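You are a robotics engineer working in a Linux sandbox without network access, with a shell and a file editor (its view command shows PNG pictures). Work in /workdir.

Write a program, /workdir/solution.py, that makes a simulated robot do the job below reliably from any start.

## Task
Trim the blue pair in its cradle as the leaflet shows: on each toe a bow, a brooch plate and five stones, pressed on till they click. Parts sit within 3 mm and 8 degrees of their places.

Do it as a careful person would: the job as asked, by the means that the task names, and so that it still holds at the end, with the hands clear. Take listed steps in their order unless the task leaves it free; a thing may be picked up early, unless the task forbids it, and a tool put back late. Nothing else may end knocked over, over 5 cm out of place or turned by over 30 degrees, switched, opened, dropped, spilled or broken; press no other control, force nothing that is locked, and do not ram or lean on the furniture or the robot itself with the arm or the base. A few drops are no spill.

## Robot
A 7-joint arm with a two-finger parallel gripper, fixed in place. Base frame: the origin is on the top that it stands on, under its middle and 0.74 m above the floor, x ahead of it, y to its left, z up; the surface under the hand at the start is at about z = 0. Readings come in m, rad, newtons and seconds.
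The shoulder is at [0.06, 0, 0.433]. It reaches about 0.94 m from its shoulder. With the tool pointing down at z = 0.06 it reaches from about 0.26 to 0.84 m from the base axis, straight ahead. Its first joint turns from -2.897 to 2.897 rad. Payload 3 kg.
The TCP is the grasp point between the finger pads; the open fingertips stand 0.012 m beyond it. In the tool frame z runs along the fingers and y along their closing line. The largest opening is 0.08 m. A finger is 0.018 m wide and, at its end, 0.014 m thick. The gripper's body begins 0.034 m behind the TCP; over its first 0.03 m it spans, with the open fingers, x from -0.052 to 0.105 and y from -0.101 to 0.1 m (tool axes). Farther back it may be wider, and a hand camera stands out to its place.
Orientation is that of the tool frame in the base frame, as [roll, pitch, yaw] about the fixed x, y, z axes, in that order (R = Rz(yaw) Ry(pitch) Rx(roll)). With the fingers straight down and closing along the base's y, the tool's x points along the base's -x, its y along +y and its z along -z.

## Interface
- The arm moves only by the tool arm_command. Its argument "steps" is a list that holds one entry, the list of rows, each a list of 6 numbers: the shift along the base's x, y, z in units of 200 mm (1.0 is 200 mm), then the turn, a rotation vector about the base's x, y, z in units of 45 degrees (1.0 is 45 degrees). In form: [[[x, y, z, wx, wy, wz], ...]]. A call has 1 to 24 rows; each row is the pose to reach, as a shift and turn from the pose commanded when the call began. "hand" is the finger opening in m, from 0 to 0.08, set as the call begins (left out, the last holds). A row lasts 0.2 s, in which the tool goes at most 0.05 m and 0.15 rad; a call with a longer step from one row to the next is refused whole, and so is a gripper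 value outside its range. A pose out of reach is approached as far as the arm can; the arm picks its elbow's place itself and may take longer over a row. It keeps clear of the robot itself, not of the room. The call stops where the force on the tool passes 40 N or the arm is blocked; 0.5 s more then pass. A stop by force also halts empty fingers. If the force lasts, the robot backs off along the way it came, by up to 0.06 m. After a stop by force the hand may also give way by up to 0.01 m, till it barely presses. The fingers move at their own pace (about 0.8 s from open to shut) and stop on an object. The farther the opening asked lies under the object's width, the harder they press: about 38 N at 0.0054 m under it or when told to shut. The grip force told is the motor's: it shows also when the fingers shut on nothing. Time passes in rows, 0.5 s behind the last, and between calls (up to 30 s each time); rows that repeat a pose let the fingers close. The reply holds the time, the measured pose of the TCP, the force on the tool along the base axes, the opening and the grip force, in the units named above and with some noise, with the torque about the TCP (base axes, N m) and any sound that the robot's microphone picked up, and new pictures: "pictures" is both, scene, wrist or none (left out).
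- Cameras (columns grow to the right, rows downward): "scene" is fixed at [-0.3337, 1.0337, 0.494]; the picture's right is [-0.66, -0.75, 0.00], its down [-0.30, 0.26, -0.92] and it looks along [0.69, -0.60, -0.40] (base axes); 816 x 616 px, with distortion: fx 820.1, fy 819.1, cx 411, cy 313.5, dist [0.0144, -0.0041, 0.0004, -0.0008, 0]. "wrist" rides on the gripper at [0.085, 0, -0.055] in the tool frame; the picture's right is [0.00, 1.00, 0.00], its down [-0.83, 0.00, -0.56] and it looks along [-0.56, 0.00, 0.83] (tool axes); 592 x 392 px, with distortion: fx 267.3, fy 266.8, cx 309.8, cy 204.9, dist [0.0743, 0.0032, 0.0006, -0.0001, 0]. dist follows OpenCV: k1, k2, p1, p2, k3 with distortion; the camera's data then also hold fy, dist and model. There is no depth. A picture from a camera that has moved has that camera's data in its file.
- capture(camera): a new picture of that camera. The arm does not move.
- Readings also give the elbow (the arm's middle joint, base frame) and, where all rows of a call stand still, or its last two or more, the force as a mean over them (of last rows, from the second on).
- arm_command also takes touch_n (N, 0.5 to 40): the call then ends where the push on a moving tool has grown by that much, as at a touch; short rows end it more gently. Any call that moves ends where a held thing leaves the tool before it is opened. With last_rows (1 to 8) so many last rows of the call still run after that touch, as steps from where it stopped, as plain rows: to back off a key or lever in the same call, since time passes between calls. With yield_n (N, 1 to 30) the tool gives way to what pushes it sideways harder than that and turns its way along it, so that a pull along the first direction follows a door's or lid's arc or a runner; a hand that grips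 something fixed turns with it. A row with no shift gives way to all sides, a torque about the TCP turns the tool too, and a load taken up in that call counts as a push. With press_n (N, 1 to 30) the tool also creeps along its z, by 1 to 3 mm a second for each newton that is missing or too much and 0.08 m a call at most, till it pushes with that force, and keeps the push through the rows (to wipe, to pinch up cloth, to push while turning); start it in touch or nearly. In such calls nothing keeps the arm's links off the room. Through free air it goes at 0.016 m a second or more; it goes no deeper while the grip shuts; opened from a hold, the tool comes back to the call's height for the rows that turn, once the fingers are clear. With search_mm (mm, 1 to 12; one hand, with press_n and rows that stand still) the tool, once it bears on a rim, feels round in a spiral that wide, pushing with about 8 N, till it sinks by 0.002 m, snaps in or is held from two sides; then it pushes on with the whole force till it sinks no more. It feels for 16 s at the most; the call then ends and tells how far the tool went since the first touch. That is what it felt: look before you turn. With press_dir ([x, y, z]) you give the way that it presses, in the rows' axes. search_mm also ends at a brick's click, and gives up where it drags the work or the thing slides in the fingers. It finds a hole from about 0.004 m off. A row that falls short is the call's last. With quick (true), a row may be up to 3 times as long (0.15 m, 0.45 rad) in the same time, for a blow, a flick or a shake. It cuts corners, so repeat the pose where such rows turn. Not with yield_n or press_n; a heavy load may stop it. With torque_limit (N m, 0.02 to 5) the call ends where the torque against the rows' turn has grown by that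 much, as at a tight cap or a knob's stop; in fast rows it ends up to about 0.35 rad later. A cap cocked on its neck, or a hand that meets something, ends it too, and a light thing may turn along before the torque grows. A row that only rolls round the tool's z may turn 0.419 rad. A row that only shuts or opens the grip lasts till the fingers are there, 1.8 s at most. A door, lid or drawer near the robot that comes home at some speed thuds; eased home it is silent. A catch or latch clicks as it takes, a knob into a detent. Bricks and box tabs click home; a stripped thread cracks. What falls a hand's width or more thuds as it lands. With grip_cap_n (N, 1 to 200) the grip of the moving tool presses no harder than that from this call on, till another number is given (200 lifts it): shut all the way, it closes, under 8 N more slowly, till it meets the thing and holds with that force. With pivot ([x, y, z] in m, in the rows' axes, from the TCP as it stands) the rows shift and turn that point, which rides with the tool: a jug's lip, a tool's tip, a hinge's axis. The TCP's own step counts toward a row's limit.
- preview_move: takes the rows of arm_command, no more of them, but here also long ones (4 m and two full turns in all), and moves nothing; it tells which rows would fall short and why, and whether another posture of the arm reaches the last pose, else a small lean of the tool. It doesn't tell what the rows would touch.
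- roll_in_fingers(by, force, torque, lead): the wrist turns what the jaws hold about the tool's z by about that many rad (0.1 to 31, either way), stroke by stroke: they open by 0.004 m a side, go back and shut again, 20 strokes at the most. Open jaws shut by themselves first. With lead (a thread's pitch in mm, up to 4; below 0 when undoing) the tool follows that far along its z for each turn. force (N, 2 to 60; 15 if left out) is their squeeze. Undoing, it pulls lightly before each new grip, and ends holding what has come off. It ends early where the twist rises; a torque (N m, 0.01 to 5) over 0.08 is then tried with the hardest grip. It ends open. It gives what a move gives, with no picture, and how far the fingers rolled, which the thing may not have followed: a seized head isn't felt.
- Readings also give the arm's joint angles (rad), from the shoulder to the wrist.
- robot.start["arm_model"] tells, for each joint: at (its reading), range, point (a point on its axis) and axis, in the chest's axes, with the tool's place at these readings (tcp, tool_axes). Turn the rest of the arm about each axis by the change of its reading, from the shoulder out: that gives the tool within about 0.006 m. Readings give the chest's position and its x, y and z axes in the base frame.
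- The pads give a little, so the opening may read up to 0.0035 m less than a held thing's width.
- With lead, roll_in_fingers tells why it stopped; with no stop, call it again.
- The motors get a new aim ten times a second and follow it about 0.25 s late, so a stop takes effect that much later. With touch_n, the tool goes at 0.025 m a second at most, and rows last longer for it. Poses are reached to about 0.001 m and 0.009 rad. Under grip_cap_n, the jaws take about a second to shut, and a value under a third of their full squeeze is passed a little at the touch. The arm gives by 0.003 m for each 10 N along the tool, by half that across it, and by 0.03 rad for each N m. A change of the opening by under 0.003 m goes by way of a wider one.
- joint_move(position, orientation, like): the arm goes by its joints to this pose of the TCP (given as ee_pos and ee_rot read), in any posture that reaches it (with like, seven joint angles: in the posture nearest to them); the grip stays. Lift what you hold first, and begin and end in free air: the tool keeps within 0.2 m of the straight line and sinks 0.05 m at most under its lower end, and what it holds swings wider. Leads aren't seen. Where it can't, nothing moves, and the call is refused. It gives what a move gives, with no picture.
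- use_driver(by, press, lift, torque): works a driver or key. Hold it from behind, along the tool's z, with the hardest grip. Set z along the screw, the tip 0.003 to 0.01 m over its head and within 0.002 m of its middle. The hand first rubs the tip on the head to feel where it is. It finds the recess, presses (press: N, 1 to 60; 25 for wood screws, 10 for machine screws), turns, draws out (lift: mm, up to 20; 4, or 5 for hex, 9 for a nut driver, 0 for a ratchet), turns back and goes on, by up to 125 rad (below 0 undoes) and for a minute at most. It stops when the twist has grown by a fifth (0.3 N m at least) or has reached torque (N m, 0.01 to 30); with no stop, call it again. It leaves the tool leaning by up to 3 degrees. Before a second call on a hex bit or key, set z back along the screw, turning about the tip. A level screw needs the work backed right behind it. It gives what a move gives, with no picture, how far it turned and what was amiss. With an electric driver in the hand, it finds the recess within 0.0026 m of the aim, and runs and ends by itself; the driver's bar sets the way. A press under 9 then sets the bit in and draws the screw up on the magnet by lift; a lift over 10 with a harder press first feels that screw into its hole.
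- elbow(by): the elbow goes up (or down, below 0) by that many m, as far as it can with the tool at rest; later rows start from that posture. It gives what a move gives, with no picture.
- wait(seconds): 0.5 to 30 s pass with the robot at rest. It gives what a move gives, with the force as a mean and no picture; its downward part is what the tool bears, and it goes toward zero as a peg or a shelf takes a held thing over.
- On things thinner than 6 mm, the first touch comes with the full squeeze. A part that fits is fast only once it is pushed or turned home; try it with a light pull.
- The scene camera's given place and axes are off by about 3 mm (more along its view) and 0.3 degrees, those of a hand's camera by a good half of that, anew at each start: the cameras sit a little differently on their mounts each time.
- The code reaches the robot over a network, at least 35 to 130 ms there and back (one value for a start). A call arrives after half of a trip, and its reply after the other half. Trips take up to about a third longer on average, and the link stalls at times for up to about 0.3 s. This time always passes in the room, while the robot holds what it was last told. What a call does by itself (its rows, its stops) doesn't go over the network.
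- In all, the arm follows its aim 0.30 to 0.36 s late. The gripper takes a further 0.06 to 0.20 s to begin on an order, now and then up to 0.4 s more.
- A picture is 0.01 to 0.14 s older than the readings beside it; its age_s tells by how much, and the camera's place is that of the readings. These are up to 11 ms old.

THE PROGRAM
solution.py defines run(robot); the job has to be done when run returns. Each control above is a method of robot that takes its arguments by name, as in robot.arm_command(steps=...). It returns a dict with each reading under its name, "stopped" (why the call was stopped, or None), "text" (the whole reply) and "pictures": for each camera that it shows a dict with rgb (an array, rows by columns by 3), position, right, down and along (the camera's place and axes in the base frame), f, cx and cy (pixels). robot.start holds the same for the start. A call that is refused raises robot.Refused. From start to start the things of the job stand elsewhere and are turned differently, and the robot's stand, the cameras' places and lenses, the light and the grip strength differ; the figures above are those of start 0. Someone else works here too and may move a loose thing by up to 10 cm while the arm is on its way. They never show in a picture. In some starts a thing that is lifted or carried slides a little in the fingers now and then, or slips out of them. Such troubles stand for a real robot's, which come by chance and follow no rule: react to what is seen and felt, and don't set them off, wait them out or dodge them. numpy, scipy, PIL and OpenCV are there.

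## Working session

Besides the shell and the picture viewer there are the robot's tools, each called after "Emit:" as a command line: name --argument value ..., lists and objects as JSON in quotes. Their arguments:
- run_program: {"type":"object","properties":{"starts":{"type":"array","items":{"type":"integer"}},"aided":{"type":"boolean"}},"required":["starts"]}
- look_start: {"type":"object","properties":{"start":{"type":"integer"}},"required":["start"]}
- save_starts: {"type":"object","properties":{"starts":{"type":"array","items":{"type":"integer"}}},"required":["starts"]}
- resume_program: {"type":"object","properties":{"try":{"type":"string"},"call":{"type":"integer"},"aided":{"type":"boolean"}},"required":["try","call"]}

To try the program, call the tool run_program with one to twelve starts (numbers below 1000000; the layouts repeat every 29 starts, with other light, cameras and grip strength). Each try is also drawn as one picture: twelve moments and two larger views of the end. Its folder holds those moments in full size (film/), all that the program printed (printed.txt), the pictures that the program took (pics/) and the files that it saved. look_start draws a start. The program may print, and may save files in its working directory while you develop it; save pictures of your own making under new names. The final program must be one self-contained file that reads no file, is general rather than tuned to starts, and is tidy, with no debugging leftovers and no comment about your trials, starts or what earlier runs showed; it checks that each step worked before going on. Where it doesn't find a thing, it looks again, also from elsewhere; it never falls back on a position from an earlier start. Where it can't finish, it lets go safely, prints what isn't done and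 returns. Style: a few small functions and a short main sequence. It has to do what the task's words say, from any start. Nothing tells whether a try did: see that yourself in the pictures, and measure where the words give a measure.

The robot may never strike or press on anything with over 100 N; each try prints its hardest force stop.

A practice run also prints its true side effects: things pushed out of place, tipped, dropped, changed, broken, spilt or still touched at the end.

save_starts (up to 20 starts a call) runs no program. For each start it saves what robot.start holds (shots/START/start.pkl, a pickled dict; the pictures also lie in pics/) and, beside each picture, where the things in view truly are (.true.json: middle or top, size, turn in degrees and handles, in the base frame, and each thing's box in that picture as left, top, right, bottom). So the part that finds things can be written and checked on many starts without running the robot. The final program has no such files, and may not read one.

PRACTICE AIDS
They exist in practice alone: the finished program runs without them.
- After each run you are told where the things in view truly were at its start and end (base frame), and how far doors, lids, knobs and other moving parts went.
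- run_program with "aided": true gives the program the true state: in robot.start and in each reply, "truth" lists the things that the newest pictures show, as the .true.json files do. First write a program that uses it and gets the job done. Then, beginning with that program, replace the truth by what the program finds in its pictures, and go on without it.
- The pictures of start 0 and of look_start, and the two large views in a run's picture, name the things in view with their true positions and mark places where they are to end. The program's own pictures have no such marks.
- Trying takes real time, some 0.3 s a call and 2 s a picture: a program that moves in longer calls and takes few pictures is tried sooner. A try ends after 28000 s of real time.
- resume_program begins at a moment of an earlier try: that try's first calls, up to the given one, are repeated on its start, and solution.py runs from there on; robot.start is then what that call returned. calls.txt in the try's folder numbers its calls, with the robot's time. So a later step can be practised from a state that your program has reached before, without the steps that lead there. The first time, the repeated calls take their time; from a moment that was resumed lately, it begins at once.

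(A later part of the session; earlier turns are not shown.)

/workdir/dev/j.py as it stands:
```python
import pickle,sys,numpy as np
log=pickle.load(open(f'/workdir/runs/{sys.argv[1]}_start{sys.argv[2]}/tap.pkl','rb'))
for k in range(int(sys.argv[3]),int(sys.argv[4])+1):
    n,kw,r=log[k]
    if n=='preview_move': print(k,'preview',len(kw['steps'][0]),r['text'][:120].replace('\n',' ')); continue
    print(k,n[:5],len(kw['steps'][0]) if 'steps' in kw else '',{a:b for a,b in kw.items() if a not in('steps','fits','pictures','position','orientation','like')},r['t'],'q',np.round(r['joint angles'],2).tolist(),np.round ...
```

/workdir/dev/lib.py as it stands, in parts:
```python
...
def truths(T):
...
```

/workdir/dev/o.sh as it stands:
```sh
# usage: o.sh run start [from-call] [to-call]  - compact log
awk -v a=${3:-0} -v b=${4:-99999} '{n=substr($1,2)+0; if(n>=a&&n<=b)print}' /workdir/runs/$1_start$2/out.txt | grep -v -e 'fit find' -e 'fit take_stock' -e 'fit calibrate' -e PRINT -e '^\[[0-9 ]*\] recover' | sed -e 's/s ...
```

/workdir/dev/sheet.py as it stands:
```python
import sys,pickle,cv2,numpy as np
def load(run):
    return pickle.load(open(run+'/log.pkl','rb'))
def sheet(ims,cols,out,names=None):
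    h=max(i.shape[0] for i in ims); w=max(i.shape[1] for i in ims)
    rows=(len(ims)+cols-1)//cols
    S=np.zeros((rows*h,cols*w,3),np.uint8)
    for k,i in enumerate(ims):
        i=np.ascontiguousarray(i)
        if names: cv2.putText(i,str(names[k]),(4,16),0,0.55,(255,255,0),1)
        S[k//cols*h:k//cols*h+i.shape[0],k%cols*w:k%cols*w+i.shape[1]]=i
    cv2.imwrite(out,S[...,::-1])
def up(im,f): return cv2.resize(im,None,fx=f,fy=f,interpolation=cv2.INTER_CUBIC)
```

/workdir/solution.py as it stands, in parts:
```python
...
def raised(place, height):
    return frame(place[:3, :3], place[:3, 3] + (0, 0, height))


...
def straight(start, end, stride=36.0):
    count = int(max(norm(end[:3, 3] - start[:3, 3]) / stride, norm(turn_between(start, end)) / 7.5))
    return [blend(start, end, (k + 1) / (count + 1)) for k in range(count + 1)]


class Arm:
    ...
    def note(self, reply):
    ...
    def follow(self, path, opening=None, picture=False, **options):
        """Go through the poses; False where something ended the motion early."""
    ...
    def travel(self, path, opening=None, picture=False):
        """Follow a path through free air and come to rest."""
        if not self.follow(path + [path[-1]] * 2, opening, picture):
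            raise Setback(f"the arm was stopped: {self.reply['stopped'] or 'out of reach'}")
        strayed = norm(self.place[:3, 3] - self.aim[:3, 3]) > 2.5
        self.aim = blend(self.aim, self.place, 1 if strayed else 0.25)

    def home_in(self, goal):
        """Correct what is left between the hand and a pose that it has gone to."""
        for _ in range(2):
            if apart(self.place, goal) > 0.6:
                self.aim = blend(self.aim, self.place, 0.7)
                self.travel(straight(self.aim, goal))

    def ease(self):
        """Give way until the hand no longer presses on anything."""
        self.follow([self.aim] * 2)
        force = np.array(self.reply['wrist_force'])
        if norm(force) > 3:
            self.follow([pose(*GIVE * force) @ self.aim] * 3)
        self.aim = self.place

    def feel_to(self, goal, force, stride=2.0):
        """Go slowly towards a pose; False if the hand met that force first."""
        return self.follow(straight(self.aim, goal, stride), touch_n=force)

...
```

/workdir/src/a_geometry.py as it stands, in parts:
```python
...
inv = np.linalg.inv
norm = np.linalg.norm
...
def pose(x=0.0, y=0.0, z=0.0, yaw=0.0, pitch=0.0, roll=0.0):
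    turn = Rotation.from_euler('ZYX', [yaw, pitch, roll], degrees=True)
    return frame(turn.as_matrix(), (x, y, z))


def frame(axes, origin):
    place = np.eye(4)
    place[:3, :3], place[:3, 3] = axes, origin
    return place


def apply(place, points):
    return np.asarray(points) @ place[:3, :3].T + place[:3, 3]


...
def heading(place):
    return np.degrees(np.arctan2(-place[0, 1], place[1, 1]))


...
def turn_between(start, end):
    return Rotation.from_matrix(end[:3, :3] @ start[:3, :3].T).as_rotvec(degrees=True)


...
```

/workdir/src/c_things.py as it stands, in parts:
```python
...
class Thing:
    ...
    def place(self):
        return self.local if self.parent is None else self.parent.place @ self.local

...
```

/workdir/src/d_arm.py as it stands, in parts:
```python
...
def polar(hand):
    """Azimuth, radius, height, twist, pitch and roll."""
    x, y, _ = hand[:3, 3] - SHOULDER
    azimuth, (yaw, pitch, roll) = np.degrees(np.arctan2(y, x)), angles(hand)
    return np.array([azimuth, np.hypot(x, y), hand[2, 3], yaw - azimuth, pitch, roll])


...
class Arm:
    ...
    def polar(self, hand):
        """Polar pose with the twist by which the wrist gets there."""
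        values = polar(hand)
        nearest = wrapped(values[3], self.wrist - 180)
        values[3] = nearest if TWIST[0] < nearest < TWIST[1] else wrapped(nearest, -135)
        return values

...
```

```bash
cd /workdir; W=150 sh dev/o.sh 017 29 330 540 | grep -v -E 'fit_shoe|locate|examine_shoe|\] verify|seat \(|DONE' | cut -c1-140
```

```text
[330 777]    fit see_load [-0.1,0.0,0.1,0.0,0.0,0.0] q0.97
[332 780]     . touch ['heard: snap'] z 97.2 F [-0.3,0.3,1.0] w 0.0117
[333 782]     .  [] z 97.0 F [0.7,1.7,5.2] w 0.0117
[338 790]    fit verify [-0.1,0.1,0.0,0.0,0.0,0.0] q1.00
[340 796] sightings [('pink ',[187.3,569.2,14.5],0,2.0)] 
[345 806]    fit see_load [0.6,0.3,0.6,0.0,0.0,0.0] q1.00
[346 807] pick ([-1.7,-1.0,15.1,30.0,-0.1,0.0],'w',12.0,'polar',[78.0,583.0,48.0,-47.0,-0.0,0.0],'grip',45.3) (4s)
[349 817]    fit see_load [1.4,-0.0,-1.0,-0.0,0.0,-0.0] q1.00
[349 817] check_load ('SLID',[-2.9,-1.6,16.1,30.0,-0.1,0.0]) 
[349 817]    fit check_host [-0.2,0.3,0.0,0.5,0.0,0.0] q0.87
[352 819]    fit see_load [0.3,-0.0,-0.2,-0.0,0.0,0.0] q1.00
[354 823]     . touch [] z 99.4 F [-0.5,-0.5,-0.3] w 0.012
[355 825]     .  ['heard: snap'] z 95.6 F [1.4,1.0,3.1] w 0.012
[361 833]    fit verify [-0.9,0.4,0.0,0.0,0.0,-0.0] q1.00
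[363 840] sightings [('pink ',[458.3,474.4,14.5],0,2.0)] 
[370 868]    fit see_load [-0.4,0.2,1.7,0.0,0.0,0.0] q0.92
[371 869] pick ([2.4,2.4,14.8,-135.0,-0.2,0.0],'w',11.9,'polar',[50.0,622.0,48.0,175.0,-0.0,-0.0],'grip',44.9) (12s)
[373 877]    fit see_load [1.8,0.0,-1.1,0.0,0.0,-0.0] q0.97
[373 877] check_load ('SLID',[3.7,3.7,15.9,-135.0,-0.2,0.0]) 
[373 877]    fit check_host [-0.6,-0.1,0.0,-1.8,0.0,0.0] q0.78
[375 879]    fit see_load [-0.4,0.1,0.1,-0.0,0.0,0.0] q0.94
[378 884]     . touch [] z 99.9 F [0.0,0.1,-0.3] w 0.0119
[379 886]     .  ['heard: snap'] z 95.6 F [-2.7,1.6,3.2] w 0.0119
[384 893]    fit verify [0.2,1.2,0.0,0.0,0.0,-0.0] q1.00
[386 901] sightings [('pink ',[171.1,701.2,14.5],0,2.0)] 
[391 910]    fit see_load [0.7,0.2,0.7,-0.0,0.0,-0.0] q0.97
[392 912] pick ([3.3,-1.9,13.5,150.0,0.2,0.0],'w',11.9,'polar',[81.0,708.0,48.0,69.0,0.0,-0.0],'grip',45.2) (3s)
[394 918]    fit see_load [0.4,-0.0,-0.2,-0.0,0.0,0.0] q1.00
[394 918]    fit check_host [0.5,-0.2,0.0,-0.3,0.0,0.0] q0.88
[396 920]    fit see_load [1.0,-0.0,-0.7,0.0,0.0,0.0] q1.00
[396 920] check_load ('SLID',[4.2,-2.4,14.2,150.0,0.2,0.0]) 
[398 922]    fit see_load [0.3,0.1,-0.2,0.0,0.0,0.0] q1.00
[399 924]     . touch ['heard: snap'] z 96.1 F [0.0,0.6,0.0] w 0.0119
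[400 926]     .  [] z 94.0 F [-1.2,2.8,5.0] w 0.0119
[406 934]    fit verify [0.3,-0.4,0.0,0.0,0.0,-0.0] q1.00
[408 940] sightings [('pink ',[436.6,614.9,14.5],0,2.0)] 
[412 948]    fit see_load [0.2,0.3,0.6,-0.0,0.0,0.0] q0.97
[413 949] pick ([0.0,3.1,14.2,90.0,0.1,0.0],'w',11.7,'polar',[59.0,724.0,48.0,31.0,0.0,-0.0],'grip',44.5) (3s)
[415 954]    fit see_load [0.0,-0.0,-0.1,-0.0,0.0,0.0] q1.00
[415 954]    fit check_host [-0.2,1.5,0.0,-3.2,0.0,0.0] q0.83
[417 956]    fit see_load [0.2,-0.1,-0.2,-0.0,0.0,0.0] q0.94
[419 960]     . touch ['heard: snap'] z 95.3 F [-0.7,0.8,0.1] w 0.0117
[420 962]     .  [] z 95.0 F [-1.1,-0.2,3.5] w 0.0117
[426 970]    fit verify [0.1,0.2,-0.0,0.0,0.0,0.0] q1.00
[428 976] sightings [('pink ',[203.0,762.2,14.5],0,2.0)] 
[432 984]     joint_move [0.789,-0.164,0.503,2.52,0.12,0.766,-0.88] [1.215,-0.145,0.075,2.522,0.023,0.764,-0.801]
[438 991] take_stock mat [344,316,0] 0 s1.00; leafl [544,539,0] 0 s1.00; cradl [374,320,9] 0 s1.00; rack [337,679,9] 179 s0.66; centr [460,5
[440 1016] sightings [('pink ',[203.3,761.8,14.5],0,2.0),('pink ',[232.6,752.8,14.5],0,2.0)] 
[444 1024]    fit see_load [0.4,0.2,0.8,0.0,0.0,-0.0] q1.00
[445 1025] pick ([-2.4,-0.0,13.5,-0.0,-0.2,0.0],'w',12.0,'polar',[80.0,774.0,47.0,-80.0,-0.0,0.0],'grip',44.8) (2s)
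[447 1032]    fit see_load [0.3,0.1,-0.3,0.0,0.0,-0.0] q0.94
[447 1032]    fit check_host [0.5,0.3,0.0,-0.6,0.0,0.0] q0.86
[449 1034]    fit see_load [1.3,0.1,-1.0,0.0,0.0,0.0] q0.92
[449 1034] check_load ('SLID',[-3.7,-0.1,14.5,-0.0,-0.2,0.0]) 
[451 1036]    fit see_load [-0.4,-0.0,0.3,0.0,0.0,0.0] q0.97
[454 1041]     . touch ['heard: snap'] z 94.3 F [0.1,-0.8,-0.4] w 0.012
[455 1043]     .  [] z 94.0 F [-1.2,-1.5,5.6] w 0.012
[460 1050]    fit verify [-0.6,0.4,0.0,0.0,0.0,-0.0] q1.00
[462 1055] sightings [('pink ',[232.3,752.9,14.5],0,2.0)] 
[466 1064]    fit see_load [-0.8,0.2,1.7,0.0,0.0,-0.0] q0.97
[467 1066] pick ([-3.3,0.9,13.9,-15.0,-0.0,0.0],'w',11.6,'polar',[77.0,771.0,49.0,-92.0,0.0,0.0],'grip',44.8) (4s)
[469 1072]    fit see_load [1.9,0.2,-1.4,-0.0,0.0,-0.0] q1.00
[469 1072] check_load ('SLID',[-5.2,1.2,15.3,-15.0,-0.0,0.0]) 
[469 1072]    fit check_host [-1.1,-0.6,0.0,-0.3,0.0,0.0] q0.87
[471 1074]    fit see_load [0.9,-0.0,-0.7,0.0,0.0,-0.0] q0.89
[471 1074] check_load ('SLID',[-6.0,1.5,16.0,-15.0,-0.0,0.0]) 
[473 1076]    fit see_load [0.4,-0.0,-0.2,0.0,0.0,0.0] q0.94
[474 1078]     . touch [] z 98.6 F [-0.2,0.3,1.5] w 0.0116
[475 1080]     .  [] z 95.4 F [2.0,1.8,1.9] w 0.0116
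[476 1082]     .  ['heard: snap'] z 93.2 F [-2.1,-1.1,19.1] w 0.0116
[482 1090]    fit verify [-0.4,-1.4,0.0,0.0,0.0,-0.0] q1.00
[484 1096] sightings [('centr',[98.5,633.2,9.5],0,2.0)] 
[489 1105]    fit see_load [1.1,0.4,-0.0,0.0,0.0,0.0] q0.94
[490 1107] pick ([0.2,0.2,25.4,45.0,-0.0,0.0],'w',15.2,'polar',[87.0,635.0,50.0,-42.0,0.0,0.0],'grip',44.9) (3s)
[493 1116]    fit see_load [1.5,0.0,-1.2,0.0,0.0,-0.0] q0.94
[493 1116] check_load ('SLID',[-0.8,-0.8,26.6,45.0,-0.0,0.0]) 
[493 1116]    fit check_host [1.3,-0.4,0.0,0.9,0.0,0.0] q0.83
[495 1118]    fit see_load [0.3,-0.0,-0.2,-0.0,0.0,0.0] q0.94
[498 1124]     . touch ['heard: snap'] z 106.3 F [2.1,1.5,0.2] w 0.0152
[499 1125]     .  [] z 106.2 F [2.3,0.8,5.6] w 0.0152
[505 1134]    fit verify [-0.7,0.1,0.0,0.0,0.0,0.0] q0.92
[507 1142] sightings [('centr',[460.7,565.3,18.5],0,2.0)] 
[512 1153]    fit see_load [1.0,-0.0,-0.2,-0.0,0.0,-0.0] q0.97
[513 1154] pick ([-1.2,-0.3,24.2,15.0,-0.1,-0.0],'w',15.7,'polar',[55.0,691.0,57.0,-39.0,-0.0,-0.0],'grip',45.4) (5s)
[515 1160]    fit see_load [0.5,-0.0,-0.6,0.0,0.0,-0.0] q0.97
[515 1160] check_load ('SLID',[-1.8,-0.5,24.8,15.0,-0.1,-0.0]) 
[515 1160]    fit check_host [0.7,0.3,0.0,3.8,0.0,0.0] q0.82
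[517 1163]    fit see_load [0.3,0.1,-0.2,-0.0,0.0,-0.0] q1.00
[520 1168]     . touch ['heard: snap'] z 105.6 F [0.3,0.0,-0.1] w 0.0157
[521 1170]     .  [] z 105.4 F [-0.7,0.2,4.4] w 0.0157
[527 1178]    fit verify [0.2,0.8,0.0,0.0,0.0,-0.0] q1.00
[531 1185]     joint_move [0.81,-0.145,0.164,2.52,0.03,0.763,-0.812] [0.937,-0.143,0.033,2.52,0.003,0.763,-0.789]
```

```bash
cd /workdir; W=150 sh dev/o.sh 017 33 84 560 | grep -E 'SETB|snap|sightings \[\]|stopped|pick|SLID|fit verify|touch|joint_move' | cut -c1-125
```

```text
[98 238] pick ([0.0,0.4,13.0,-90.0,0.1,0.0],'w',14.9,'polar',[-24.0,568.0,59.0,24.0,0.0,0.0],'grip',26.0) 
[101 250] check_load ('SLID',[0.2,0.5,15.4,-90.0,0.3,0.1]) 
[104 255]     . touch [] z 97.5 F [0.1,0.5,0.8] w 0.0149
[106 258] SETBACK in seat the bow did not go home
[110 264]     joint_move [-0.878,-0.159,-0.487,2.517,-0.112,0.771,-0.7] [-1.244,-0.141,-0.119,2.519,-0.03,0.768,-0.759]
[123 302]     . touch [] z 87.1 F [-0.1,-0.6,1.3] w 0.0149
[127 308]    fit verify [-0.3,0.5,0.0,0.3,0.0,0.0] q0.94
[136 327] pick ([-0.0,-0.3,13.7,-90.0,-0.2,0.0],'w',14.9,'polar',[-30.0,599.0,59.0,30.0,-0.0,0.0],'grip',26.3) 
[146 350]     . touch [] z 85.5 F [1.1,-0.2,0.5] w 0.0149
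[150 355]    fit verify [-0.6,0.3,0.0,0.1,0.0,0.0] q0.95
[158 376] pick ([-0.0,-0.0,10.4,-90.0,-0.2,0.0],'w',37.4,'polar',[-36.0,640.0,55.0,-55.0,-0.0,-0.0],'grip',26.0) 
[164 391]     . touch [] z 95.6 F [-0.1,-0.4,0.3] w 0.0374
[166 394] SETBACK in seat the brooch plate did not go home
[170 400]     joint_move [-1.471,-0.138,0.106,2.522,0.028,0.752,-0.808] [-1.351,-0.138,-0.014,2.522,0.003,0.75,-0.789]
[181 437]     . touch [] z 87.2 F [0.1,-0.3,0.1] w 0.0369
[185 443]    fit verify [0.1,-1.1,0.0,-0.0,0.0,-0.0] q0.96
[194 462] pick ([-0.0,-0.4,10.1,-90.0,0.1,0.0],'w',36.8,'polar',[-41.0,686.0,55.0,-49.0,0.0,0.0],'grip',25.6) 
[204 482]     . touch [] z 87.3 F [0.3,-0.3,1.5] w 0.037
[208 488]    fit verify [0.5,0.1,0.0,-0.4,0.0,-0.0] q0.96
[218 517] pick ([3.6,2.1,15.1,-150.0,0.1,0.0],'w',11.8,'polar',[-44.0,477.0,49.0,-105.0,0.0,0.0],'grip',26.1) (8s)
[220 522]     . stopped in row 13: the held thing left the tool; the commanded pose is ['heard: thud'] z 219.7 F [0.5,-0.3,0.
[220 522] SETBACK in seat the arm was stopped: stopped in row 13: the held thing left the tool; the commanded pose is now the
[224 531]     joint_move [-0.431,-0.192,-0.728,2.519,-0.18,0.77,-0.66] [-1.117,-0.145,-0.035,2.522,-0.01,0.761,-0.78]
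[240 599] pick ([3.2,0.9,15.8,-165.0,-15.1,0.0],'w',12.1,'polar',[-50.0,475.0,51.0,-115.0,-15.0,-0.0],'grip',26.0) (18s)
[247 612] check_load ('SLID',[4.8,1.5,16.3,-165.0,-15.1,0.0]) 
[250 614] check_load ('SLID',[5.5,1.6,16.7,-165.0,-15.1,0.0]) 
[254 618]     . touch ['heard: snap'] z 96.7 F [-1.1,-0.8,1.0] w 0.0121
[260 627]    fit verify [1.5,0.2,0.0,-0.0,0.0,-0.0] q1.00
[268 649] pick ([-2.8,2.8,15.1,-45.0,-0.1,0.0],'w',11.9,'polar',[-42.0,493.0,48.0,-3.0,-0.0,0.0],'grip',25.8) (5s)
[270 656] check_load ('SLID',[-3.2,3.3,16.4,-45.0,-0.1,0.0]) 
[272 659] check_load ('SLID',[-3.7,3.7,17.0,-45.0,-0.1,0.0]) 
[275 663]     . touch ['heard: snap'] z 97.0 F [-0.4,-0.6,-0.1] w 0.0119
[281 672]    fit verify [-1.0,0.9,0.0,0.0,0.0,0.0] q1.00
[289 694] pick ([-1.0,-1.7,16.1,60.0,-0.3,0.0],'w',12.1,'polar',[-26.0,495.0,50.0,86.0,-0.0,-0.0],'grip',25.8) (5s)
[291 703] check_load ('SLID',[-0.4,-0.7,15.4,60.0,-0.3,0.0]) 
[295 709]     . touch ['heard: snap'] z 96.5 F [0.1,0.5,1.7] w 0.0121
[302 719]    fit verify [0.7,0.8,0.0,0.0,0.0,0.0] q1.00
[310 740] pick ([-1.3,2.2,14.5,120.0,-0.1,0.0],'w',12.3,'polar',[-20.0,494.0,48.0,140.0,-0.0,0.0],'grip',25.6) (5s)
[313 749]     . stopped in row 2: the held thing left the tool; the commanded pose is  [] z 218.7 F [1.0,0.5,0.1] w 0.0
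[313 749] SETBACK in seat the arm was stopped: stopped in row 2: the held thing left the tool; the commanded pose is now the 
[317 755]     joint_move [-0.504,-0.152,-0.319,2.527,-0.073,0.757,-0.733] [-0.824,-0.143,0.002,2.525,-0.003,0.756,-0.785]
[332 810] pick ([-0.0,-2.5,14.8,-90.0,-0.3,0.0],'w',12.3,'polar',[-46.0,500.0,49.0,-44.0,-0.0,0.0],'grip',25.4) (6s)
[334 817] check_load ('SLID',[-0.1,-1.8,15.3,-90.0,-0.3,0.0]) 
[338 823]     . touch ['heard: snap'] z 95.4 F [1.1,0.2,0.0] w 0.0123
[344 832]    fit verify [-1.1,0.0,0.0,0.0,0.0,-0.0] q1.00
[354 854] pick ([-0.4,-1.6,15.3,-105.0,7.8,0.0],'w',12.1,'polar',[-63.0,234.0,50.0,-41.0,8.0,-0.0],'grip',26.3) (6s)
[362 868]     . touch ['heard: snap'] z 95.8 F [-0.3,-0.5,1.3] w 0.0122
[368 877]    fit verify [-0.5,-0.7,0.0,0.0,0.0,0.0] q1.00
[378 902] pick ([1.8,3.1,14.2,-120.0,0.2,0.0],'w',12.0,'polar',[-38.0,773.0,48.0,-82.0,0.0,-0.0],'grip',26.0) (4s)
[382 918] check_load ('SLID',[2.2,4.1,15.0,-120.0,0.2,0.0]) 
[386 923]     . touch [] z 97.7 F [1.1,0.8,-1.1] w 0.012
[387 925]     .  ['heard: snap'] z 94.2 F [0.7,-1.7,2.8] w 0.012
[391 930]    fit verify [0.6,0.2,0.0,0.0,0.0,-0.0] q1.00
[402 965] pick ([0.9,-3.3,15.3,-75.0,-7.9,0.0],'w',12.1,'polar',[-42.0,781.0,50.0,-33.0,-8.0,-0.0],'grip',25.8) (9s)
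[407 983] check_load ('SLID',[0.6,-2.4,15.9,-75.0,-7.9,0.0]) 
[411 988]     . touch ['heard: snap'] z 95.9 F [0.5,0.0,-0.2] w 0.0121
[417 997]    fit verify [0.3,0.1,0.0,0.0,0.0,0.0] q1.00
[419 1002] sightings [] 
[422 1007] sightings [] 
[422 1007] SETBACK in locate no pink stone was found
[426 1015]     joint_move [-1.518,-0.148,-0.112,2.524,-0.028,0.766,-0.77] [-1.609,-0.148,-0.019,2.524,-0.009,0.764,-0.782]
[434 1043] sightings [] 
[437 1053] sightings [] 
[440 1059] sightings [] 
[440 1059] SETBACK in locate no pink stone was found
[444 1067]     joint_move [-1.845,-0.148,0.229,2.525,0.051,0.759,-0.829] [-1.724,-0.147,0.108,2.525,0.023,0.757,-0.808]
[452 1094] sightings [] 
[452 1094] SETBACK in locate no pink stone was found
[456 1101]     joint_move [-1.833,-0.154,0.319,2.525,0.079,0.761,-0.843] [-1.473,-0.147,-0.044,2.525,-0.002,0.759,-0.782]
[483 1179] pick ([3.4,0.9,15.0,15.0,7.9,0.0],'w',12.1,'polar',[-56.0,557.0,49.0,71.0,8.0,0.0],'grip',25.8) (8s)
[487 1190] check_load ('SLID',[2.3,0.8,16.3,15.0,7.9,0.0]) 
[493 1198]     . touch ['heard: snap'] z 95.6 F [0.3,0.5,0.7] w 0.012
[499 1207]    fit verify [-0.1,1.5,0.0,0.0,0.0,0.0] q1.00
[507 1225] pick ([-0.2,0.1,24.2,-15.0,-0.3,0.0],'w',16.0,'polar',[-35.0,429.0,59.0,20.0,0.0,0.0],'grip',25.8) (3s)
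[509 1232] check_load ('SLID',[-0.8,0.4,24.9,-15.0,-0.3,0.0]) 
[511 1235] check_load ('SLID',[-0.6,0.3,26.1,-15.0,-0.3,-0.0]) 
[515 1240]     . touch ['heard: snap'] z 106.4 F [1.2,-0.2,-1.6] w 0.0159
[522 1251]    fit verify [-0.2,-0.0,-0.0,0.0,0.0,-0.0] q0.94
[531 1272] pick ([-0.9,0.2,23.8,-15.0,0.2,0.0],'w',16.3,'polar',[-24.0,644.0,57.0,9.0,0.0,0.0],'grip',26.0) (3s)
[538 1288] check_load ('SLID',[-2.1,0.8,25.4,-15.0,0.2,0.0]) 
[544 1296]     . touch [] z 110.3 F [0.1,-0.5,-0.1] w 0.0163
[546 1299]     .  ['heard: snap'] z 104.3 F [-1.0,-2.3,19.1] w 0.0163
[552 1308]    fit verify [-0.2,0.2,0.0,0.0,0.0,0.0] q1.00
[556 1314]     joint_move [-1.178,-0.141,-0.162,2.513,-0.03,0.775,-0.77] [-1.267,-0.141,-0.072,2.515,-0.01,0.773,-0.782]
```

```bash
cd /workdir; cat > dev/w3.py <<'E'
from lib import *
import re
np.set_printoptions(precision=1,suppress=True)
# per small-part seat: hand drift between hover and touch, and vision errors against truth
for run in sys.argv[1:]:
    log=pickle.load(open(f'/workdir/runs/{run}/tap.pkl','rb'))
    for k,(n,kw,r) in enumerate(log):
        if kw.get('touch_n')==2.5 and r['grip_width']<0.045:
            j=max(i for i in range(k) if any(f[0]=='check_host' for f in log[i][1].get('fits',[])))
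            host=[f for f in log[j][1]['fits'] if f[0]=='check_host'][0][3]
            TT=truths(log[j][2]['truth']); 
            m=max(i for i in range(k) if log[i][2]['pictures']); TM=truths(log[m][2]['truth'])
            hand=lambda i: frame(Rotation.from_euler('xyz', log[i][2]['ee_rot']).as_matrix()*(-1,1,-1),1000*np.array(log[i][2]['ee_pos']))
            H=hand(m); R=inv(pose(yaw=heading(H)))[:3,:3]
            th=min(TT,key=lambda t:norm(t.place[:3,3]-host[:3,3])); tl=min(TM,key=lambda t:norm(t.place[:3,3]-apply(H,(0,0,-14))))
            sl=[f for f in log[m][1]['fits'] if f[0]=='see_load'][0]
            tip=lambda i: apply(hand(i),(0,0,-13))
            print(run[-2:],k,tl.kind.name[:5],'host err',(R@(host[:3,3]-th.place[:3,3])),'load true in hand',apply(inv(H),tl.place[:3,3]),'hover->pre',(R@(tip(k-1)-tip(m)))[:2],'pre->touch',(R@(tip(k)-tip(k-1)))[:2],'z',round(1000*r['ee_pos'][2],1))
    del log
E
cd dev; python3 w3.py 017_start29 017_start33 017_start30
```

```text
29 93 bow host err [-0.3  0.8  1. ] load true in hand [ -0.4  -0.1 -13. ] hover->pre [-1.4 -0.1] pre->touch [ 0.5 -0.4] z 98.1
29 110 bow host err [-0.1  0.6  1. ] load true in hand [  0.1  -0.2 -13. ] hover->pre [0. 0.] pre->touch [-0.  -0.1] z 98.2
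29 143 bow host err [-0.2  0.4  1. ] load true in hand [ -0.    0.  -13.5] hover->pre [0. 0.] pre->touch [0.6 0. ] z 99.6
29 176 bow host err [-0.4  0.2  1. ] load true in hand [ -0.1  -0.4 -13.4] hover->pre [-0.9  3.5] pre->touch [-0.2  0.2] z 100.0
29 208 bow host err [-0.4  0.7  1. ] load true in hand [  0.   -0.1 -14.5] hover->pre [0. 0.] pre->touch [1.7 0.6] z 101.9
29 229 bow host err [0.9 0.5 0.5] load true in hand [  0.4  -0.3 -14.3] hover->pre [ 0.1 -1.3] pre->touch [-0.6 -0.2] z 87.7
29 247 brooc host err [-0.2  0.2  1. ] load true in hand [ -0.5   0.4 -11.5] hover->pre [0. 0.] pre->touch [-0.1 -1.1] z 88.7
29 268 brooc host err [-0.1 -0.2  0.5] load true in hand [  0.7  -0.1 -12.4] hover->pre [-0.6  1.1] pre->touch [0.7 0.3] z 97.7
29 293 pink  host err [ 1.  -0.1  1. ] load true in hand [  0.   -0.2 -16.9] hover->pre [-1.1  1.6] pre->touch [ 0.1 -0.3] z 101.7
29 332 pink  host err [ 0.4 -0.5  1. ] load true in hand [  7.2   0.4 -15.1] hover->pre [-2.  -0.7] pre->touch [-0.3 -0.1] z 97.2
29 354 pink  host err [0.4 0.6 1. ] load true in hand [  1.3   0.2 -14.6] hover->pre [0. 1.] pre->touch [-0.1  1.6] z 99.4
29 378 pink  host err [ 0.1 -0.6  1. ] load true in hand [  3.7  -0.7 -15.1] hover->pre [-0.9 -1.3] pre->touch [-0.2 -0.5] z 99.9
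29 399 pink  host err [0.5 0.2 0.5] load true in hand [  3.2  -0.2 -13.1] hover->pre [0. 0.] pre->touch [-0.1  0.5] z 96.1
29 419 pink  host err [0.4 0.3 0.5] load true in hand [ -3.5  -0.6 -14.7] hover->pre [ 1.4 -0.8] pre->touch [ 0.1 -0.9] z 95.3
29 454 pink  host err [0.3 0.2 0.5] load true in hand [  1.6  -0.4 -13.8] hover->pre [ 0.9 -1.2] pre->touch [0.4 1.1] z 94.3
29 474 pink  host err [-0.   0.2  0.5] load true in hand [  2.3   0.1 -13.3] hover->pre [0. 0.] pre->touch [1.  0.7] z 98.6
29 498 brooc host err [-0.3  0.1  1. ] load true in hand [  0.4   0.8 -42.3] hover->pre [-0.6  0.7] pre->touch [1.  0.3] z 106.3
29 520 centr host err [0.2 0.4 0.5] load true in hand [  0.2   0.5 -23.9] hover->pre [0.2 1.4] pre->touch [1.8 0.3] z 105.6
33 104 bow host err [0.3 0.4 0.3] load true in hand [  1.2   0.5 -15.5] hover->pre [0. 0.] pre->touch [0.2 0.6] z 97.5
33 123 bow host err [0.  0.2 0.3] load true in hand [  0.8   0.  -15.6] hover->pre [-0.3 -1.4] pre->touch [-0.9 -0.4] z 87.1
33 146 bow host err [-0.5  0.5  0.2] load true in hand [ -0.5   0.2 -13.9] hover->pre [-0.6 -1.4] pre->touch [-0.2 -0.6] z 85.5
33 164 brooc host err [-0.4  0.8  0.3] load true in hand [ 0.9  0.1 -9.9] hover->pre [0. 0.] pre->touch [0.6 0.2] z 95.6
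33 181 brooc host err [-0.6  0.5  0.3] load true in hand [ 0.6 -0.1 -9.8] hover->pre [0. 0.] pre->touch [ 0.2 -0.8] z 87.2
33 204 brooc host err [-0.5  0.5  0.2] load true in hand [ 0.4 -0.4 -9.7] hover->pre [-1.2  0.5] pre->touch [ 0.1 -0.1] z 87.3
33 254 pink  host err [-0.7  0.6  0.3] load true in hand [ -0.4   0.6 -15.7] hover->pre [0. 0.] pre->touch [ 0.9 -0.5] z 96.7
33 275 pink  host err [-0.3  1.   0.3] load true in hand [  4.4   0.1 -16.4] hover->pre [0. 0.] pre->touch [0.8 0.2] z 97.0
33 295 pink  host err [-0.2  0.8  0.3] load true in hand [  1.5  -0.1 -16.2] hover->pre [ 1.6 -0.4] pre->touch [-1.3 -0.7] z 96.5
33 338 pink  host err [-0.3  0.9  0.3] load true in hand [ -1.9   0.4 -14.4] hover->pre [ 0.7 -1.3] pre->touch [ 0.8 -1.7] z 95.4
33 362 pink  host err [0.4 0.5 0.2] load true in hand [  0.4  -0.2 -15.1] hover->pre [0. 0.] pre->touch [-0.2 -0.3] z 95.8
33 386 pink  host err [-0.4  0.4  0.2] load true in hand [  3.9   0.1 -13. ] hover->pre [0. 0.] pre->touch [-0.3  0.9] z 97.7
33 411 pink  host err [-0.6  0.   0.2] load true in hand [ -4.8  -0.4 -14.5] hover->pre [0. 0.] pre->touch [0.6 0.7] z 95.9
33 493 pink  host err [-0.2  0.8  0.2] load true in hand [ -1.2  -0.1 -15.6] hover->pre [1.1 2. ] pre->touch [ 1.1 -0.1] z 95.6
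33 515 brooc host err [-0.2  0.5  0.3] load true in hand [  0.7  -1.4 -42.1] hover->pre [-0.1 -0.9] pre->touch [ 0.6 -0.7] z 106.4
33 544 centr host err [0.1 1.1 0.2] load true in hand [  1.1  -0.5 -24.1] hover->pre [-1.6  1.2] pre->touch [ 1.  -0.2] z 110.3
30 110 bow host err [ 0.8 -0.2  0.7] load true in hand [  0.4  -0.2 -13.7] hover->pre [0. 0.] pre->touch [ 0.  -0.5] z 85.2
```

```bash
cd /workdir; cat > dev/w4.py <<'E'
from lib import *
np.set_printoptions(precision=1,suppress=True)
run=sys.argv[1]; a,b=int(sys.argv[2]),int(sys.argv[3])
log=pickle.load(open(f'/workdir/runs/{run}/tap.pkl','rb'))
hand=lambda i: frame(Rotation.from_euler('xyz', log[i][2]['ee_rot']).as_matrix()*(-1,1,-1),1000*np.array(log[i][2]['ee_pos']))
cmd=hand(0)
for k,(n,kw,r) in enumerate(log):
    if n in('start','preview_move'): continue
    tag=''
    if n=='arm_command':
        row=np.array(kw['steps'][0][-1]); cmd=frame(Rotation.from_rotvec(row[3:]*45,degrees=True).as_matrix()@cmd[:3,:3],cmd[:3,3]+200*row[:3])
        rows=kw['steps'][0]; tag=f"{len(rows)} rows d{200*norm(row[:3]):.0f}"+(' touch' if 'touch_n' in kw else '')+(' press' if 'press_n' in kw else '')+(' grip' if 'hand' in kw else '')
    H=hand(k); e=H[:3,3]-cmd[:3,3]; R=inv(pose(yaw=polar(H)[0]))[:3,:3]
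    if a<=k<=b: print(k,n[:5],tag,'STOP' if r['stopped'] else '','err xyz',e,'rot',turn_between(cmd,H).round(1), 'z',round(H[2,3]))
    if r['stopped'] or n!='arm_command' or 'press_n' in kw: cmd=H
E
cd dev; python3 w4.py 017_start29 336 425
```

```text
336 arm_c 2 rows d0  err xyz [ 0.  -0.2 -1.2] rot [-0.   0.2 -0.1] z 97
337 arm_c 2 rows d0 grip  err xyz [-0.1 -0.3 -1.3] rot [ 0.4 -0.2 -0.1] z 97
338 arm_c 8 rows d50  err xyz [ 0.1  0.1 -1.2] rot [ 0.4 -0.2 -0.1] z 147
340 arm_c 17 rows d336 grip  err xyz [-1.1 -0.3 -1.2] rot [ 0.1  0.  -0.4] z 59
342 arm_c 4 rows d54 grip  err xyz [-0.1 -1.6 -2. ] rot [ 0.3  0.1 -0.3] z 36
343 arm_c 3 rows d1  err xyz [-0.3 -1.3 -2.6] rot [ 0.4  0.1 -0.5] z 36
344 arm_c 4 rows d13 touch  err xyz [ 0.5 -0.3 -1.1] rot [ 0.4  0.  -0.5] z 24
345 arm_c 2 rows d0 grip  err xyz [ 0.5 -0.2 -1.2] rot [ 0.5  0.1 -0. ] z 24
346 arm_c 5 rows d25  err xyz [-0.1  0.6 -2.1] rot [ 0.5  0.1 -0. ] z 48
349 arm_c 19 rows d329  err xyz [-0.6 -1.  -1.7] rot [ 0.3  0.1 -0.1] z 127
352 arm_c 6 rows d59  err xyz [ 0.9 -1.8 -2.1] rot [ 0.4  0.1 -0.2] z 110
353 arm_c 3 rows d1  err xyz [ 1.1 -1.8 -2.1] rot [ 0.5  0.1 -0.1] z 110
354 arm_c 9 rows d17 touch STOP err xyz [-0.  -0.8  5.1] rot [ 0.5  0.1 -0.1] z 99
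355 arm_c 6 rows d0 press  err xyz [ 1.1  0.8 -3.8] rot [-0.2  0.1  0. ] z 96
356 arm_c 2 rows d0  err xyz [0. 0. 0.] rot [0. 0. 0.] z 96
357 arm_c 3 rows d1  err xyz [-0.4 -0.1 -0.7] rot [0. 0. 0.] z 96
358 arm_c 2 rows d0  err xyz [-0.4 -0.1 -0.7] rot [0. 0. 0.] z 96
359 arm_c 3 rows d1  err xyz [-0.8 -0.4 -0.9] rot [-0.2  0.2  0. ] z 96
360 arm_c 2 rows d0 grip  err xyz [-0.8 -0.4 -1. ] rot [-0.2  0.2  0. ] z 96
361 arm_c 8 rows d50  err xyz [-1.4 -1.3 -0.7] rot [-0.2  0.2  0. ] z 146
363 arm_c 21 rows d330 grip  err xyz [-1.  -0.9 -1.1] rot [-0.2 -0.  -0. ] z 59
365 arm_c 20 rows d150 grip  err xyz [-1.  -1.2 -0.6] rot [ 0.2 -0.2 -0.2] z 207
366 arm_c 21 rows d171 grip  err xyz [-3.2 -0.4 -0.8] rot [ 0.  -0.1  0.1] z 37
367 arm_c 3 rows d2  err xyz [-2.2  0.4 -1.2] rot [-0.1 -0.1  0. ] z 36
368 arm_c 3 rows d1  err xyz [-1.1  0.7 -1.6] rot [-0.2 -0.1  0. ] z 36
369 arm_c 4 rows d13 touch  err xyz [-0.6 -0.7 -1. ] rot [-0.2 -0.1  0.1] z 24
370 arm_c 2 rows d0 grip  err xyz [-0.4 -0.7 -0.7] rot [0.  0.4 0.1] z 24
371 arm_c 5 rows d25  err xyz [-1.2 -0.7 -1.1] rot [0.  0.4 0.1] z 48
373 arm_c 22 rows d267  err xyz [ 0.3 -0.3  0.3] rot [-0.  0.  0.] z 128
375 arm_c 6 rows d59  err xyz [-0.6 -0.4 -1. ] rot [-0.1 -0.1 -0.1] z 108
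376 arm_c 3 rows d1  err xyz [-1.2 -0.5 -1.2] rot [-0.2 -0.  -0.2] z 109
377 arm_c 3 rows d1  err xyz [-0.4 -0.3 -0.5] rot [-0.2 -0.1 -0.3] z 110
378 arm_c 9 rows d18 touch STOP err xyz [ 0.3 -0.1  7. ] rot [-0.3 -0.  -0.3] z 100
379 arm_c 6 rows d0 press  err xyz [-0.4  0.4 -4.3] rot [0.3 0.1 0.1] z 96
380 arm_c 2 rows d0  err xyz [0.1 0.  0. ] rot [0. 0. 0.] z 96
381 arm_c 3 rows d1  err xyz [ 0.3 -0.3 -1. ] rot [-0.1 -0.  -0.1] z 96
382 arm_c 2 rows d0  err xyz [ 0.3 -0.3 -1. ] rot [-0.1 -0.  -0.1] z 96
383 arm_c 2 rows d0 grip  err xyz [ 0.3 -0.3 -1.1] rot [-0.1 -0.  -0.1] z 96
384 arm_c 8 rows d50  err xyz [-0.1 -0.5 -1.4] rot [-0.1 -0.  -0.1] z 145
386 arm_c 24 rows d526 grip  err xyz [-0.   0.8 -0.4] rot [-0.2 -0.2  0.1] z 60
388 arm_c 6 rows d58 grip  err xyz [-0.5  0.5 -0. ] rot [0.1 0.  0.1] z 38
389 arm_c 3 rows d1  err xyz [-0.1  0.3 -0.4] rot [0.2 0.1 0.3] z 37
390 arm_c 4 rows d13 touch  err xyz [ 0.1 -0.5 -0.8] rot [-0.  -0.2 -0. ] z 23
391 arm_c 2 rows d0 grip  err xyz [ 0.1 -0.6 -1.1] rot [ 0.  -0.1 -0. ] z 22
392 arm_c 5 rows d25  err xyz [ 0.4 -0.9 -0.9] rot [ 0.  -0.1 -0. ] z 48
394 arm_c 18 rows d326  err xyz [ 0.6 -0.8 -0.3] rot [-0.2  0.   0.4] z 126
396 arm_c 6 rows d60  err xyz [ 0.1 -1.7 -1. ] rot [-0.2 -0.   0.3] z 106
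398 arm_c 3 rows d1  err xyz [ 0.4 -0.6 -0.6] rot [-0.2 -0.   0.3] z 107
399 arm_c 9 rows d17 touch STOP err xyz [ 0.1 -1.   5.9] rot [-0.2 -0.   0.4] z 96
400 arm_c 6 rows d0 press  err xyz [ 0.8  0.5 -2.1] rot [ 0.3 -0.   0. ] z 94
401 arm_c 2 rows d0  err xyz [0. 0. 0.] rot [0. 0. 0.] z 94
402 arm_c 3 rows d1  err xyz [-0.2 -0.4 -1.1] rot [-0. -0.  0.] z 94
403 arm_c 2 rows d0  err xyz [-0.4 -0.5 -1.1] rot [-0. -0.  0.] z 94
404 arm_c 3 rows d1  err xyz [-0.3 -1.  -1.9] rot [-0. -0.  0.] z 94
405 arm_c 2 rows d0 grip  err xyz [-0.4 -1.4 -2.2] rot [-0.  -0.  -0.5] z 94
406 arm_c 8 rows d50  err xyz [ 0.5 -0.9 -1.9] rot [-0.  -0.  -0.5] z 144
408 arm_c 18 rows d329 grip  err xyz [ 0.7 -0.9 -3.9] rot [-0.1  0.  -0.4] z 57
410 arm_c 4 rows d51 grip  err xyz [-0.1 -0.7 -3.6] rot [-0.1 -0.1 -0.3] z 36
411 arm_c 4 rows d13 touch  err xyz [-0.3 -0.8 -2.8] rot [-0.2 -0.1 -0.2] z 23
412 arm_c 2 rows d0 grip  err xyz [-0.3 -0.8 -2.8] rot [-0.2 -0.1 -0.2] z 23
413 arm_c 5 rows d25  err xyz [ 0.8 -0.8 -2.6] rot [-0.2 -0.1 -0.2] z 48
415 arm_c 14 rows d217  err xyz [ 0.7 -1.1 -3.5] rot [-0.2 -0.  -0.3] z 125
417 arm_c 7 rows d53  err xyz [-1.4 -1.  -2.3] rot [-0.3  0.3 -0.2] z 108
418 arm_c 3 rows d1  err xyz [-1.2 -0.8 -2. ] rot [ 0.   0.2 -0.1] z 108
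419 arm_c 9 rows d18 touch STOP err xyz [-0.6 -1.3  3.3] rot [ 0.1  0.2 -0.1] z 95
420 arm_c 6 rows d0 press  err xyz [ 0.1  0.4 -0.3] rot [-0.1  0.1 -0. ] z 95
421 arm_c 2 rows d0  err xyz [0.  0.1 0. ] rot [0. 0. 0.] z 95
422 arm_c 3 rows d1  err xyz [ 0.3  0.1 -0.8] rot [ 0.1 -0.1  0. ] z 95
423 arm_c 2 rows d0  err xyz [ 0.3  0.1 -0.8] rot [ 0.1 -0.1  0. ] z 95
424 arm_c 3 rows d1  err xyz [ 0.4  0.1 -1.7] rot [ 0.1 -0.1  0. ] z 95
425 arm_c 2 rows d0 grip  err xyz [ 0.4  0.1 -1.7] rot [ 0.1 -0.1  0. ] z 95
```

```bash
cd /workdir; python3 dev/j.py 017 35 40 43 | cut -c1-170; head -50 runs/017_start35/calls.txt | tail -14 | cut -c1-120; cp solution.py /tmp/sol017.py; cat > /tmp/t.py <<'E'


def run(robot):
    class A(Arm):
        def __init__(s, robot):
            s.robot, s.clicked, s.load = robot, False, None
            s.note(robot.start); s.aim = s.place
    arm = A(robot); top = arm.place.copy(); C = pose(yaw=-45); R = inv(C)[:3, :3]
    def say(t):
        r = arm.reply
        print(t, np.round(R @ (arm.place[:3, 3] - top[:3, 3]), 1), np.round(turn_between(top, arm.place) @ R.T, 1), 'F', np.round(R @ r['wrist_force'], 1), (r['stopped'] or '')[:30])
    for off, y in (((0, 0), 1), ((0, -1.5), 1), ((2.5, -1), 1), ((0, 4), 1), ((-2, 1), 1), ((0, -1.5), 2)):
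        goal = top.copy(); goal[:3, 3] += C[:3, :3] @ (*off, 0)
        arm.travel([goal]); arm.home_in(goal); say(f'-- {off} hover')
        arm.feel_to(raised(goal, -30), 2.5); say('touch')
        for i in range(2):
            try:
                arm.follow([arm.aim] * 8, press_n=4, press_dir=[0, 0, -1], yield_n=y); say('press')
            except robot.Refused as e:
                print('refused', e); return
        arm.ease()
        arm.travel(straight(arm.aim, raised(arm.aim, top[2, 3] - arm.aim[2, 3]), 8))
E
cat src/[a-d]_*.py /tmp/t.py > solution.py
```

```text
40 arm_c 15 {} 115.2 q [-0.78, 0.5, 0.1, 2.6, -0.99, 0.06, 1.07] [397.9, -172.4, 82.8] F [-0.2, -0.4, -0.7] w 0.0497  
41 arm_c 3 {} 116.6 q [-0.76, 0.5, 0.09, 2.61, -1.0, 0.05, 1.08] [396.4, -171.1, 82.5] F [-0.6, 0.0, -2.0] w 0.0497  
42 arm_c 16 {'touch_n': 2.5} 119.3 q [-0.69, 0.56, 0.01, 2.58, -1.04, 0.01, 1.13] [395.4, -170.7, 67.8] F [-0.4, -0.8, -2.1] w 0.0497 stopped in row 10: 
43 arm_c 6 {'press_n': 5, 'press_dir': [0, 0, -1]} 121.2 q [-0.67, 0.57, -0.0, 2.57, -1.04, -0.0, 1.14] [396.0, -170.7, 63.2] F [1.4, -0.2, 2.4] w 0.0496  
37 107.3 s arm_command
38 110.9 s arm_command
39 111.4 s preview_move
40 115.2 s arm_command
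41 116.6 s arm_command
42 119.3 s arm_command
43 121.2 s arm_command
44 122.4 s arm_command
45 123.8 s arm_command
46 124.9 s arm_command
47 126.5 s arm_command
48 129.6 s arm_command
49 132.1 s joint_move
50 132.5 s preview_move
```

Emit:
resume_program --try "runs/017_start35" --call 41 --aided true

```text
start 35: the program ran to its end; ended at 189 s after 38 calls; force stops 0; side effects: blue shoe l is still touched; picture: runs/018_start35/film.png
truly, at the start (base frame, m): shoe cradle middle [0.421, -0.11, 0.027], turned -135.0 degrees; blue left shoe middle [0.179, -0.342, 0.063], turned 45.0 degrees; blue right shoe middle [0.26, -0.261, 0.063], turned 45.0 degrees; white bow middle [0.573, 0.247, 0.024], turned -135.0 degrees; gold brooch plate middle [0.674, 0.146, 0.025], turned -135.0 degrees; white bow middle [0.621, 0.199, 0.024], turned -135.0 degrees; gold brooch plate middle [0.726, 0.094, 0.025], turned -135.0 degrees; pink stone middle [0.476, 0.032, 0.015], turned 60.0 degrees; pink stone middle [0.332, 0.1, 0.015], turned 174.0 degrees; pink stone middle [0.455, 0.064, 0.015], turned -52.0 degrees; pink stone middle [0.529, 0.182, 0.015], turned 130.0 degrees; green centre stone middle [0.457, 0.168, 0.018], turned -134.0 degrees; pink stone middle [0.808, 0.11, 0.015], turned -53.0 degrees; pink stone middle [0.588, -0.066, 0.015], turned 123.0 degrees; pink stone middle [0.378, 0.104, 0.015], turned 165.0 degrees; pink stone middle [0.427, 0.148, 0.015], turned 85.0 degrees
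truly, at the end (base frame, m): shoe cradle middle [0.42, -0.11, 0.027], turned -135.0 degrees; blue left shoe middle [0.378, -0.15, 0.105], turned 44.0 degrees; blue right shoe middle [0.26, -0.261, 0.063], turned 45.0 degrees; white bow middle [0.573, 0.247, 0.024], turned -135.0 degrees; gold brooch plate middle [0.674, 0.146, 0.025], turned -135.0 degrees; white bow middle [0.621, 0.199, 0.024], turned -135.0 degrees; gold brooch plate middle [0.726, 0.094, 0.025], turned -135.0 degrees; pink stone middle [0.476, 0.032, 0.015], turned 60.0 degrees; pink stone middle [0.332, 0.1, 0.015], turned 174.0 degrees; pink stone middle [0.455, 0.064, 0.015], turned -52.0 degrees; pink stone middle [0.529, 0.182, 0.015], turned 130.0 degrees; green centre stone middle [0.457, 0.168, 0.018], turned -134.0 degrees; pink stone middle [0.808, 0.11, 0.015], turned -53.0 degrees; pink stone middle [0.588, -0.066, 0.015], turned 123.0 degrees; pink stone middle [0.378, 0.104, 0.015], turned 165.0 degrees; pink stone middle [0.427, 0.148, 0.015], turned 85.0 degrees
-- (0, 0) hover [0. 0. 0.] [0. 0. 0.] F [-1.  -0.6 -1.8] 
touch [ -0.7  -0.6 -13.2] [0. 0. 0.] F [ 0.2 -0.1 -1.5] stopped in row 10: the force o
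press [ -0.7  -0.  -18.7] [-0.   0.5 -0.4] F [ 1.4  0.4 -1.6] 
press [ -0.5   0.1 -21.1] [ 0.  -0.3 -0.4] F [0.8 0.4 0.6] 
-- (0, -1.5) hover [ 0.2 -1.8  0.3] [-0.   0.1  0.1] F [-0.5 -0.2 -2.4] 
touch [  1.   -0.6 -18.3] [-0.   0.1  0.1] F [-0.6 -0.6 -1.7] stopped in row 12: the force o
press [  1.3  -1.1 -20. ] [-0.1 -0.1 -0.3] F [ 0.1  1.  -0.8] 
press [  0.8  -0.4 -21.9] [ 0.1 -1.5 -0.1] F [-0.8  1.7 -1.2] 
-- (2.5, -1) hover [ 2.9 -1.2  0.1] [-0.1  0.3  0.2] F [ 0.3 -0.1 -2.8] 
touch [  1.9  -0.2 -19.8] [-0.1  0.3  0.2] F [ 0.8 -0.1 -0.8] stopped in row 13: the force o
press [  1.9  -0.4 -21.8] [-0.1 -1.   0.2] F [-1.  -0.1  1.5] 
press [  1.8  -0.6 -22.5] [-0.1 -1.5  0.2] F [1.5 1.5 0.4] 
-- (0, 4) hover [ 0.3  4.  -0.7] [0.2 0.5 0.2] F [-0.1  0.4 -2. ] 
touch [  1.1   3.6 -13.4] [0.2 0.3 0.1] F [ 0.3  0.7 -1.8] stopped in row 9: the force on
press [  0.1   3.3 -18.4] [0.1 0.3 0.1] F [ 1.9 -0.5  0.5] 
press [  1.1   2.3 -20.4] [ 0.  -0.5  0.2] F [ 2.3 -3.  -2.5] 
-- (-2, 1) hover [-2.2  0.8 -0.1] [-0.1 -0.  -0.2] F [-0.4  0.1 -1.9] 
touch [ -1.8   1.3 -12.1] [-0.  -0.  -0.3] F [ 0.4 -0.6 -1.8] stopped in row 8: the force on
press [ -1.1   1.4 -14.6] [ 0.  -1.  -0.2] F [ 1.7  0.3 -0.5] 
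press [ -0.2   1.1 -20. ] [ 0.  -0.7 -0.2] F [ 0.9 -1.1 -0.6] 
-- (0, -1.5) hover [ 0.1 -1.8 -0.2] [-0.1  0.3  0.2] F [ 0.1  0.5 -2.1] 
touch [  0.2  -1.8 -17.5] [-0.1  0.1  0.2] F [ 0.4  0.4 -1.5] stopped in row 11: the force o
press [  0.2  -1.2 -19.3] [-0.1 -0.2 -0.1] F [1.4 0.1 4.5] 
press [  0.3  -0.8 -19.8] [ 0.  -0.5 -0.4] F [-1.5  1.8  1.4]
```

```bash
cd /workdir; cat > /tmp/t.py <<'E'


def run(robot):
    class A(Arm):
        def __init__(s, robot):
            s.robot, s.clicked, s.load = robot, False, None
            s.note(robot.start); s.aim = s.place
    arm = A(robot); top = raised(arm.place, -8)
    def truth():
        T = robot.capture(camera='scene')['truth']; T = T['things'] if isinstance(T, dict) else T
        c = [t for t in T if 'cradle' in t['name']][0]; s = max((t for t in T if 'blue' in t['name']), key=lambda t: t['centre'][2])
        return pose(*1000 * np.array(c['centre']), c['yaw'] + 90), s
    C, s = truth(); R = inv(C)[:3, :3]; off = []
    out = open('out.txt', 'w')
    for x in (5, 3.5, 2, 0.5, -1):
        line = ''
        for y in (-2.5, -1, 0.5, 2, 3.5):
            goal = top.copy(); goal[:3, 3] += C[:3, :3] @ (x, y * np.sign(-apply(inv(C), top[:3, 3])[1]), 0)
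            arm.travel(straight(arm.aim, raised(arm.aim, top[2, 3] - arm.aim[2, 3]), 10) + [goal])
            if y in (-2.5, 2):
                C2, s = truth(); off.append(np.r_[R @ (1000 * np.array(s['centre']) - arm.place[:3, 3]), s['yaw'] + 90 - heading(C), s['tilt'], 1000 * s['foot_top_z'][0] - arm.place[2, 3]])
            arm.feel_to(raised(goal, -17), 1.5)
            p = apply(inv(C), arm.place[:3, 3])
            line += f'  ({p[0]:.1f},{p[1]:.1f}) z{arm.place[2, 3]:.1f}'
        print(line)
    print(np.round(off, 1)[[0, -1]].tolist(), np.mean(off, 0).round(2))
E
cat src/[a-d]_*.py /tmp/t.py > solution.py; python3 dev/j.py 017 33 77 80 | cut -c1-170
```

```text
77 arm_c 17 {} 199.9 q [-1.09, 0.45, 0.0, 2.79, 0.01, -0.09, -1.21] [220.4, -306.8, 85.6] F [-0.3, 0.2, -2.8] w 0.0501  
78 arm_c 3 {} 201.3 q [-1.09, 0.44, 0.01, 2.78, 0.01, -0.08, -1.21] [222.4, -308.0, 86.4] F [0.5, -0.1, -1.4] w 0.0501  
79 arm_c 3 {} 202.7 q [-1.09, 0.45, 0.0, 2.78, 0.01, -0.09, -1.21] [221.7, -308.3, 85.3] F [0.5, 0.4, -2.1] w 0.0501  
80 arm_c 15 {'touch_n': 2.5} 206.1 q [-1.1, 0.55, 0.0, 2.75, 0.0, -0.16, -1.2] [221.1, -307.8, 61.8] F [-0.5, 0.5, -2.5] w 0.0501 stopped in row 14: 
```

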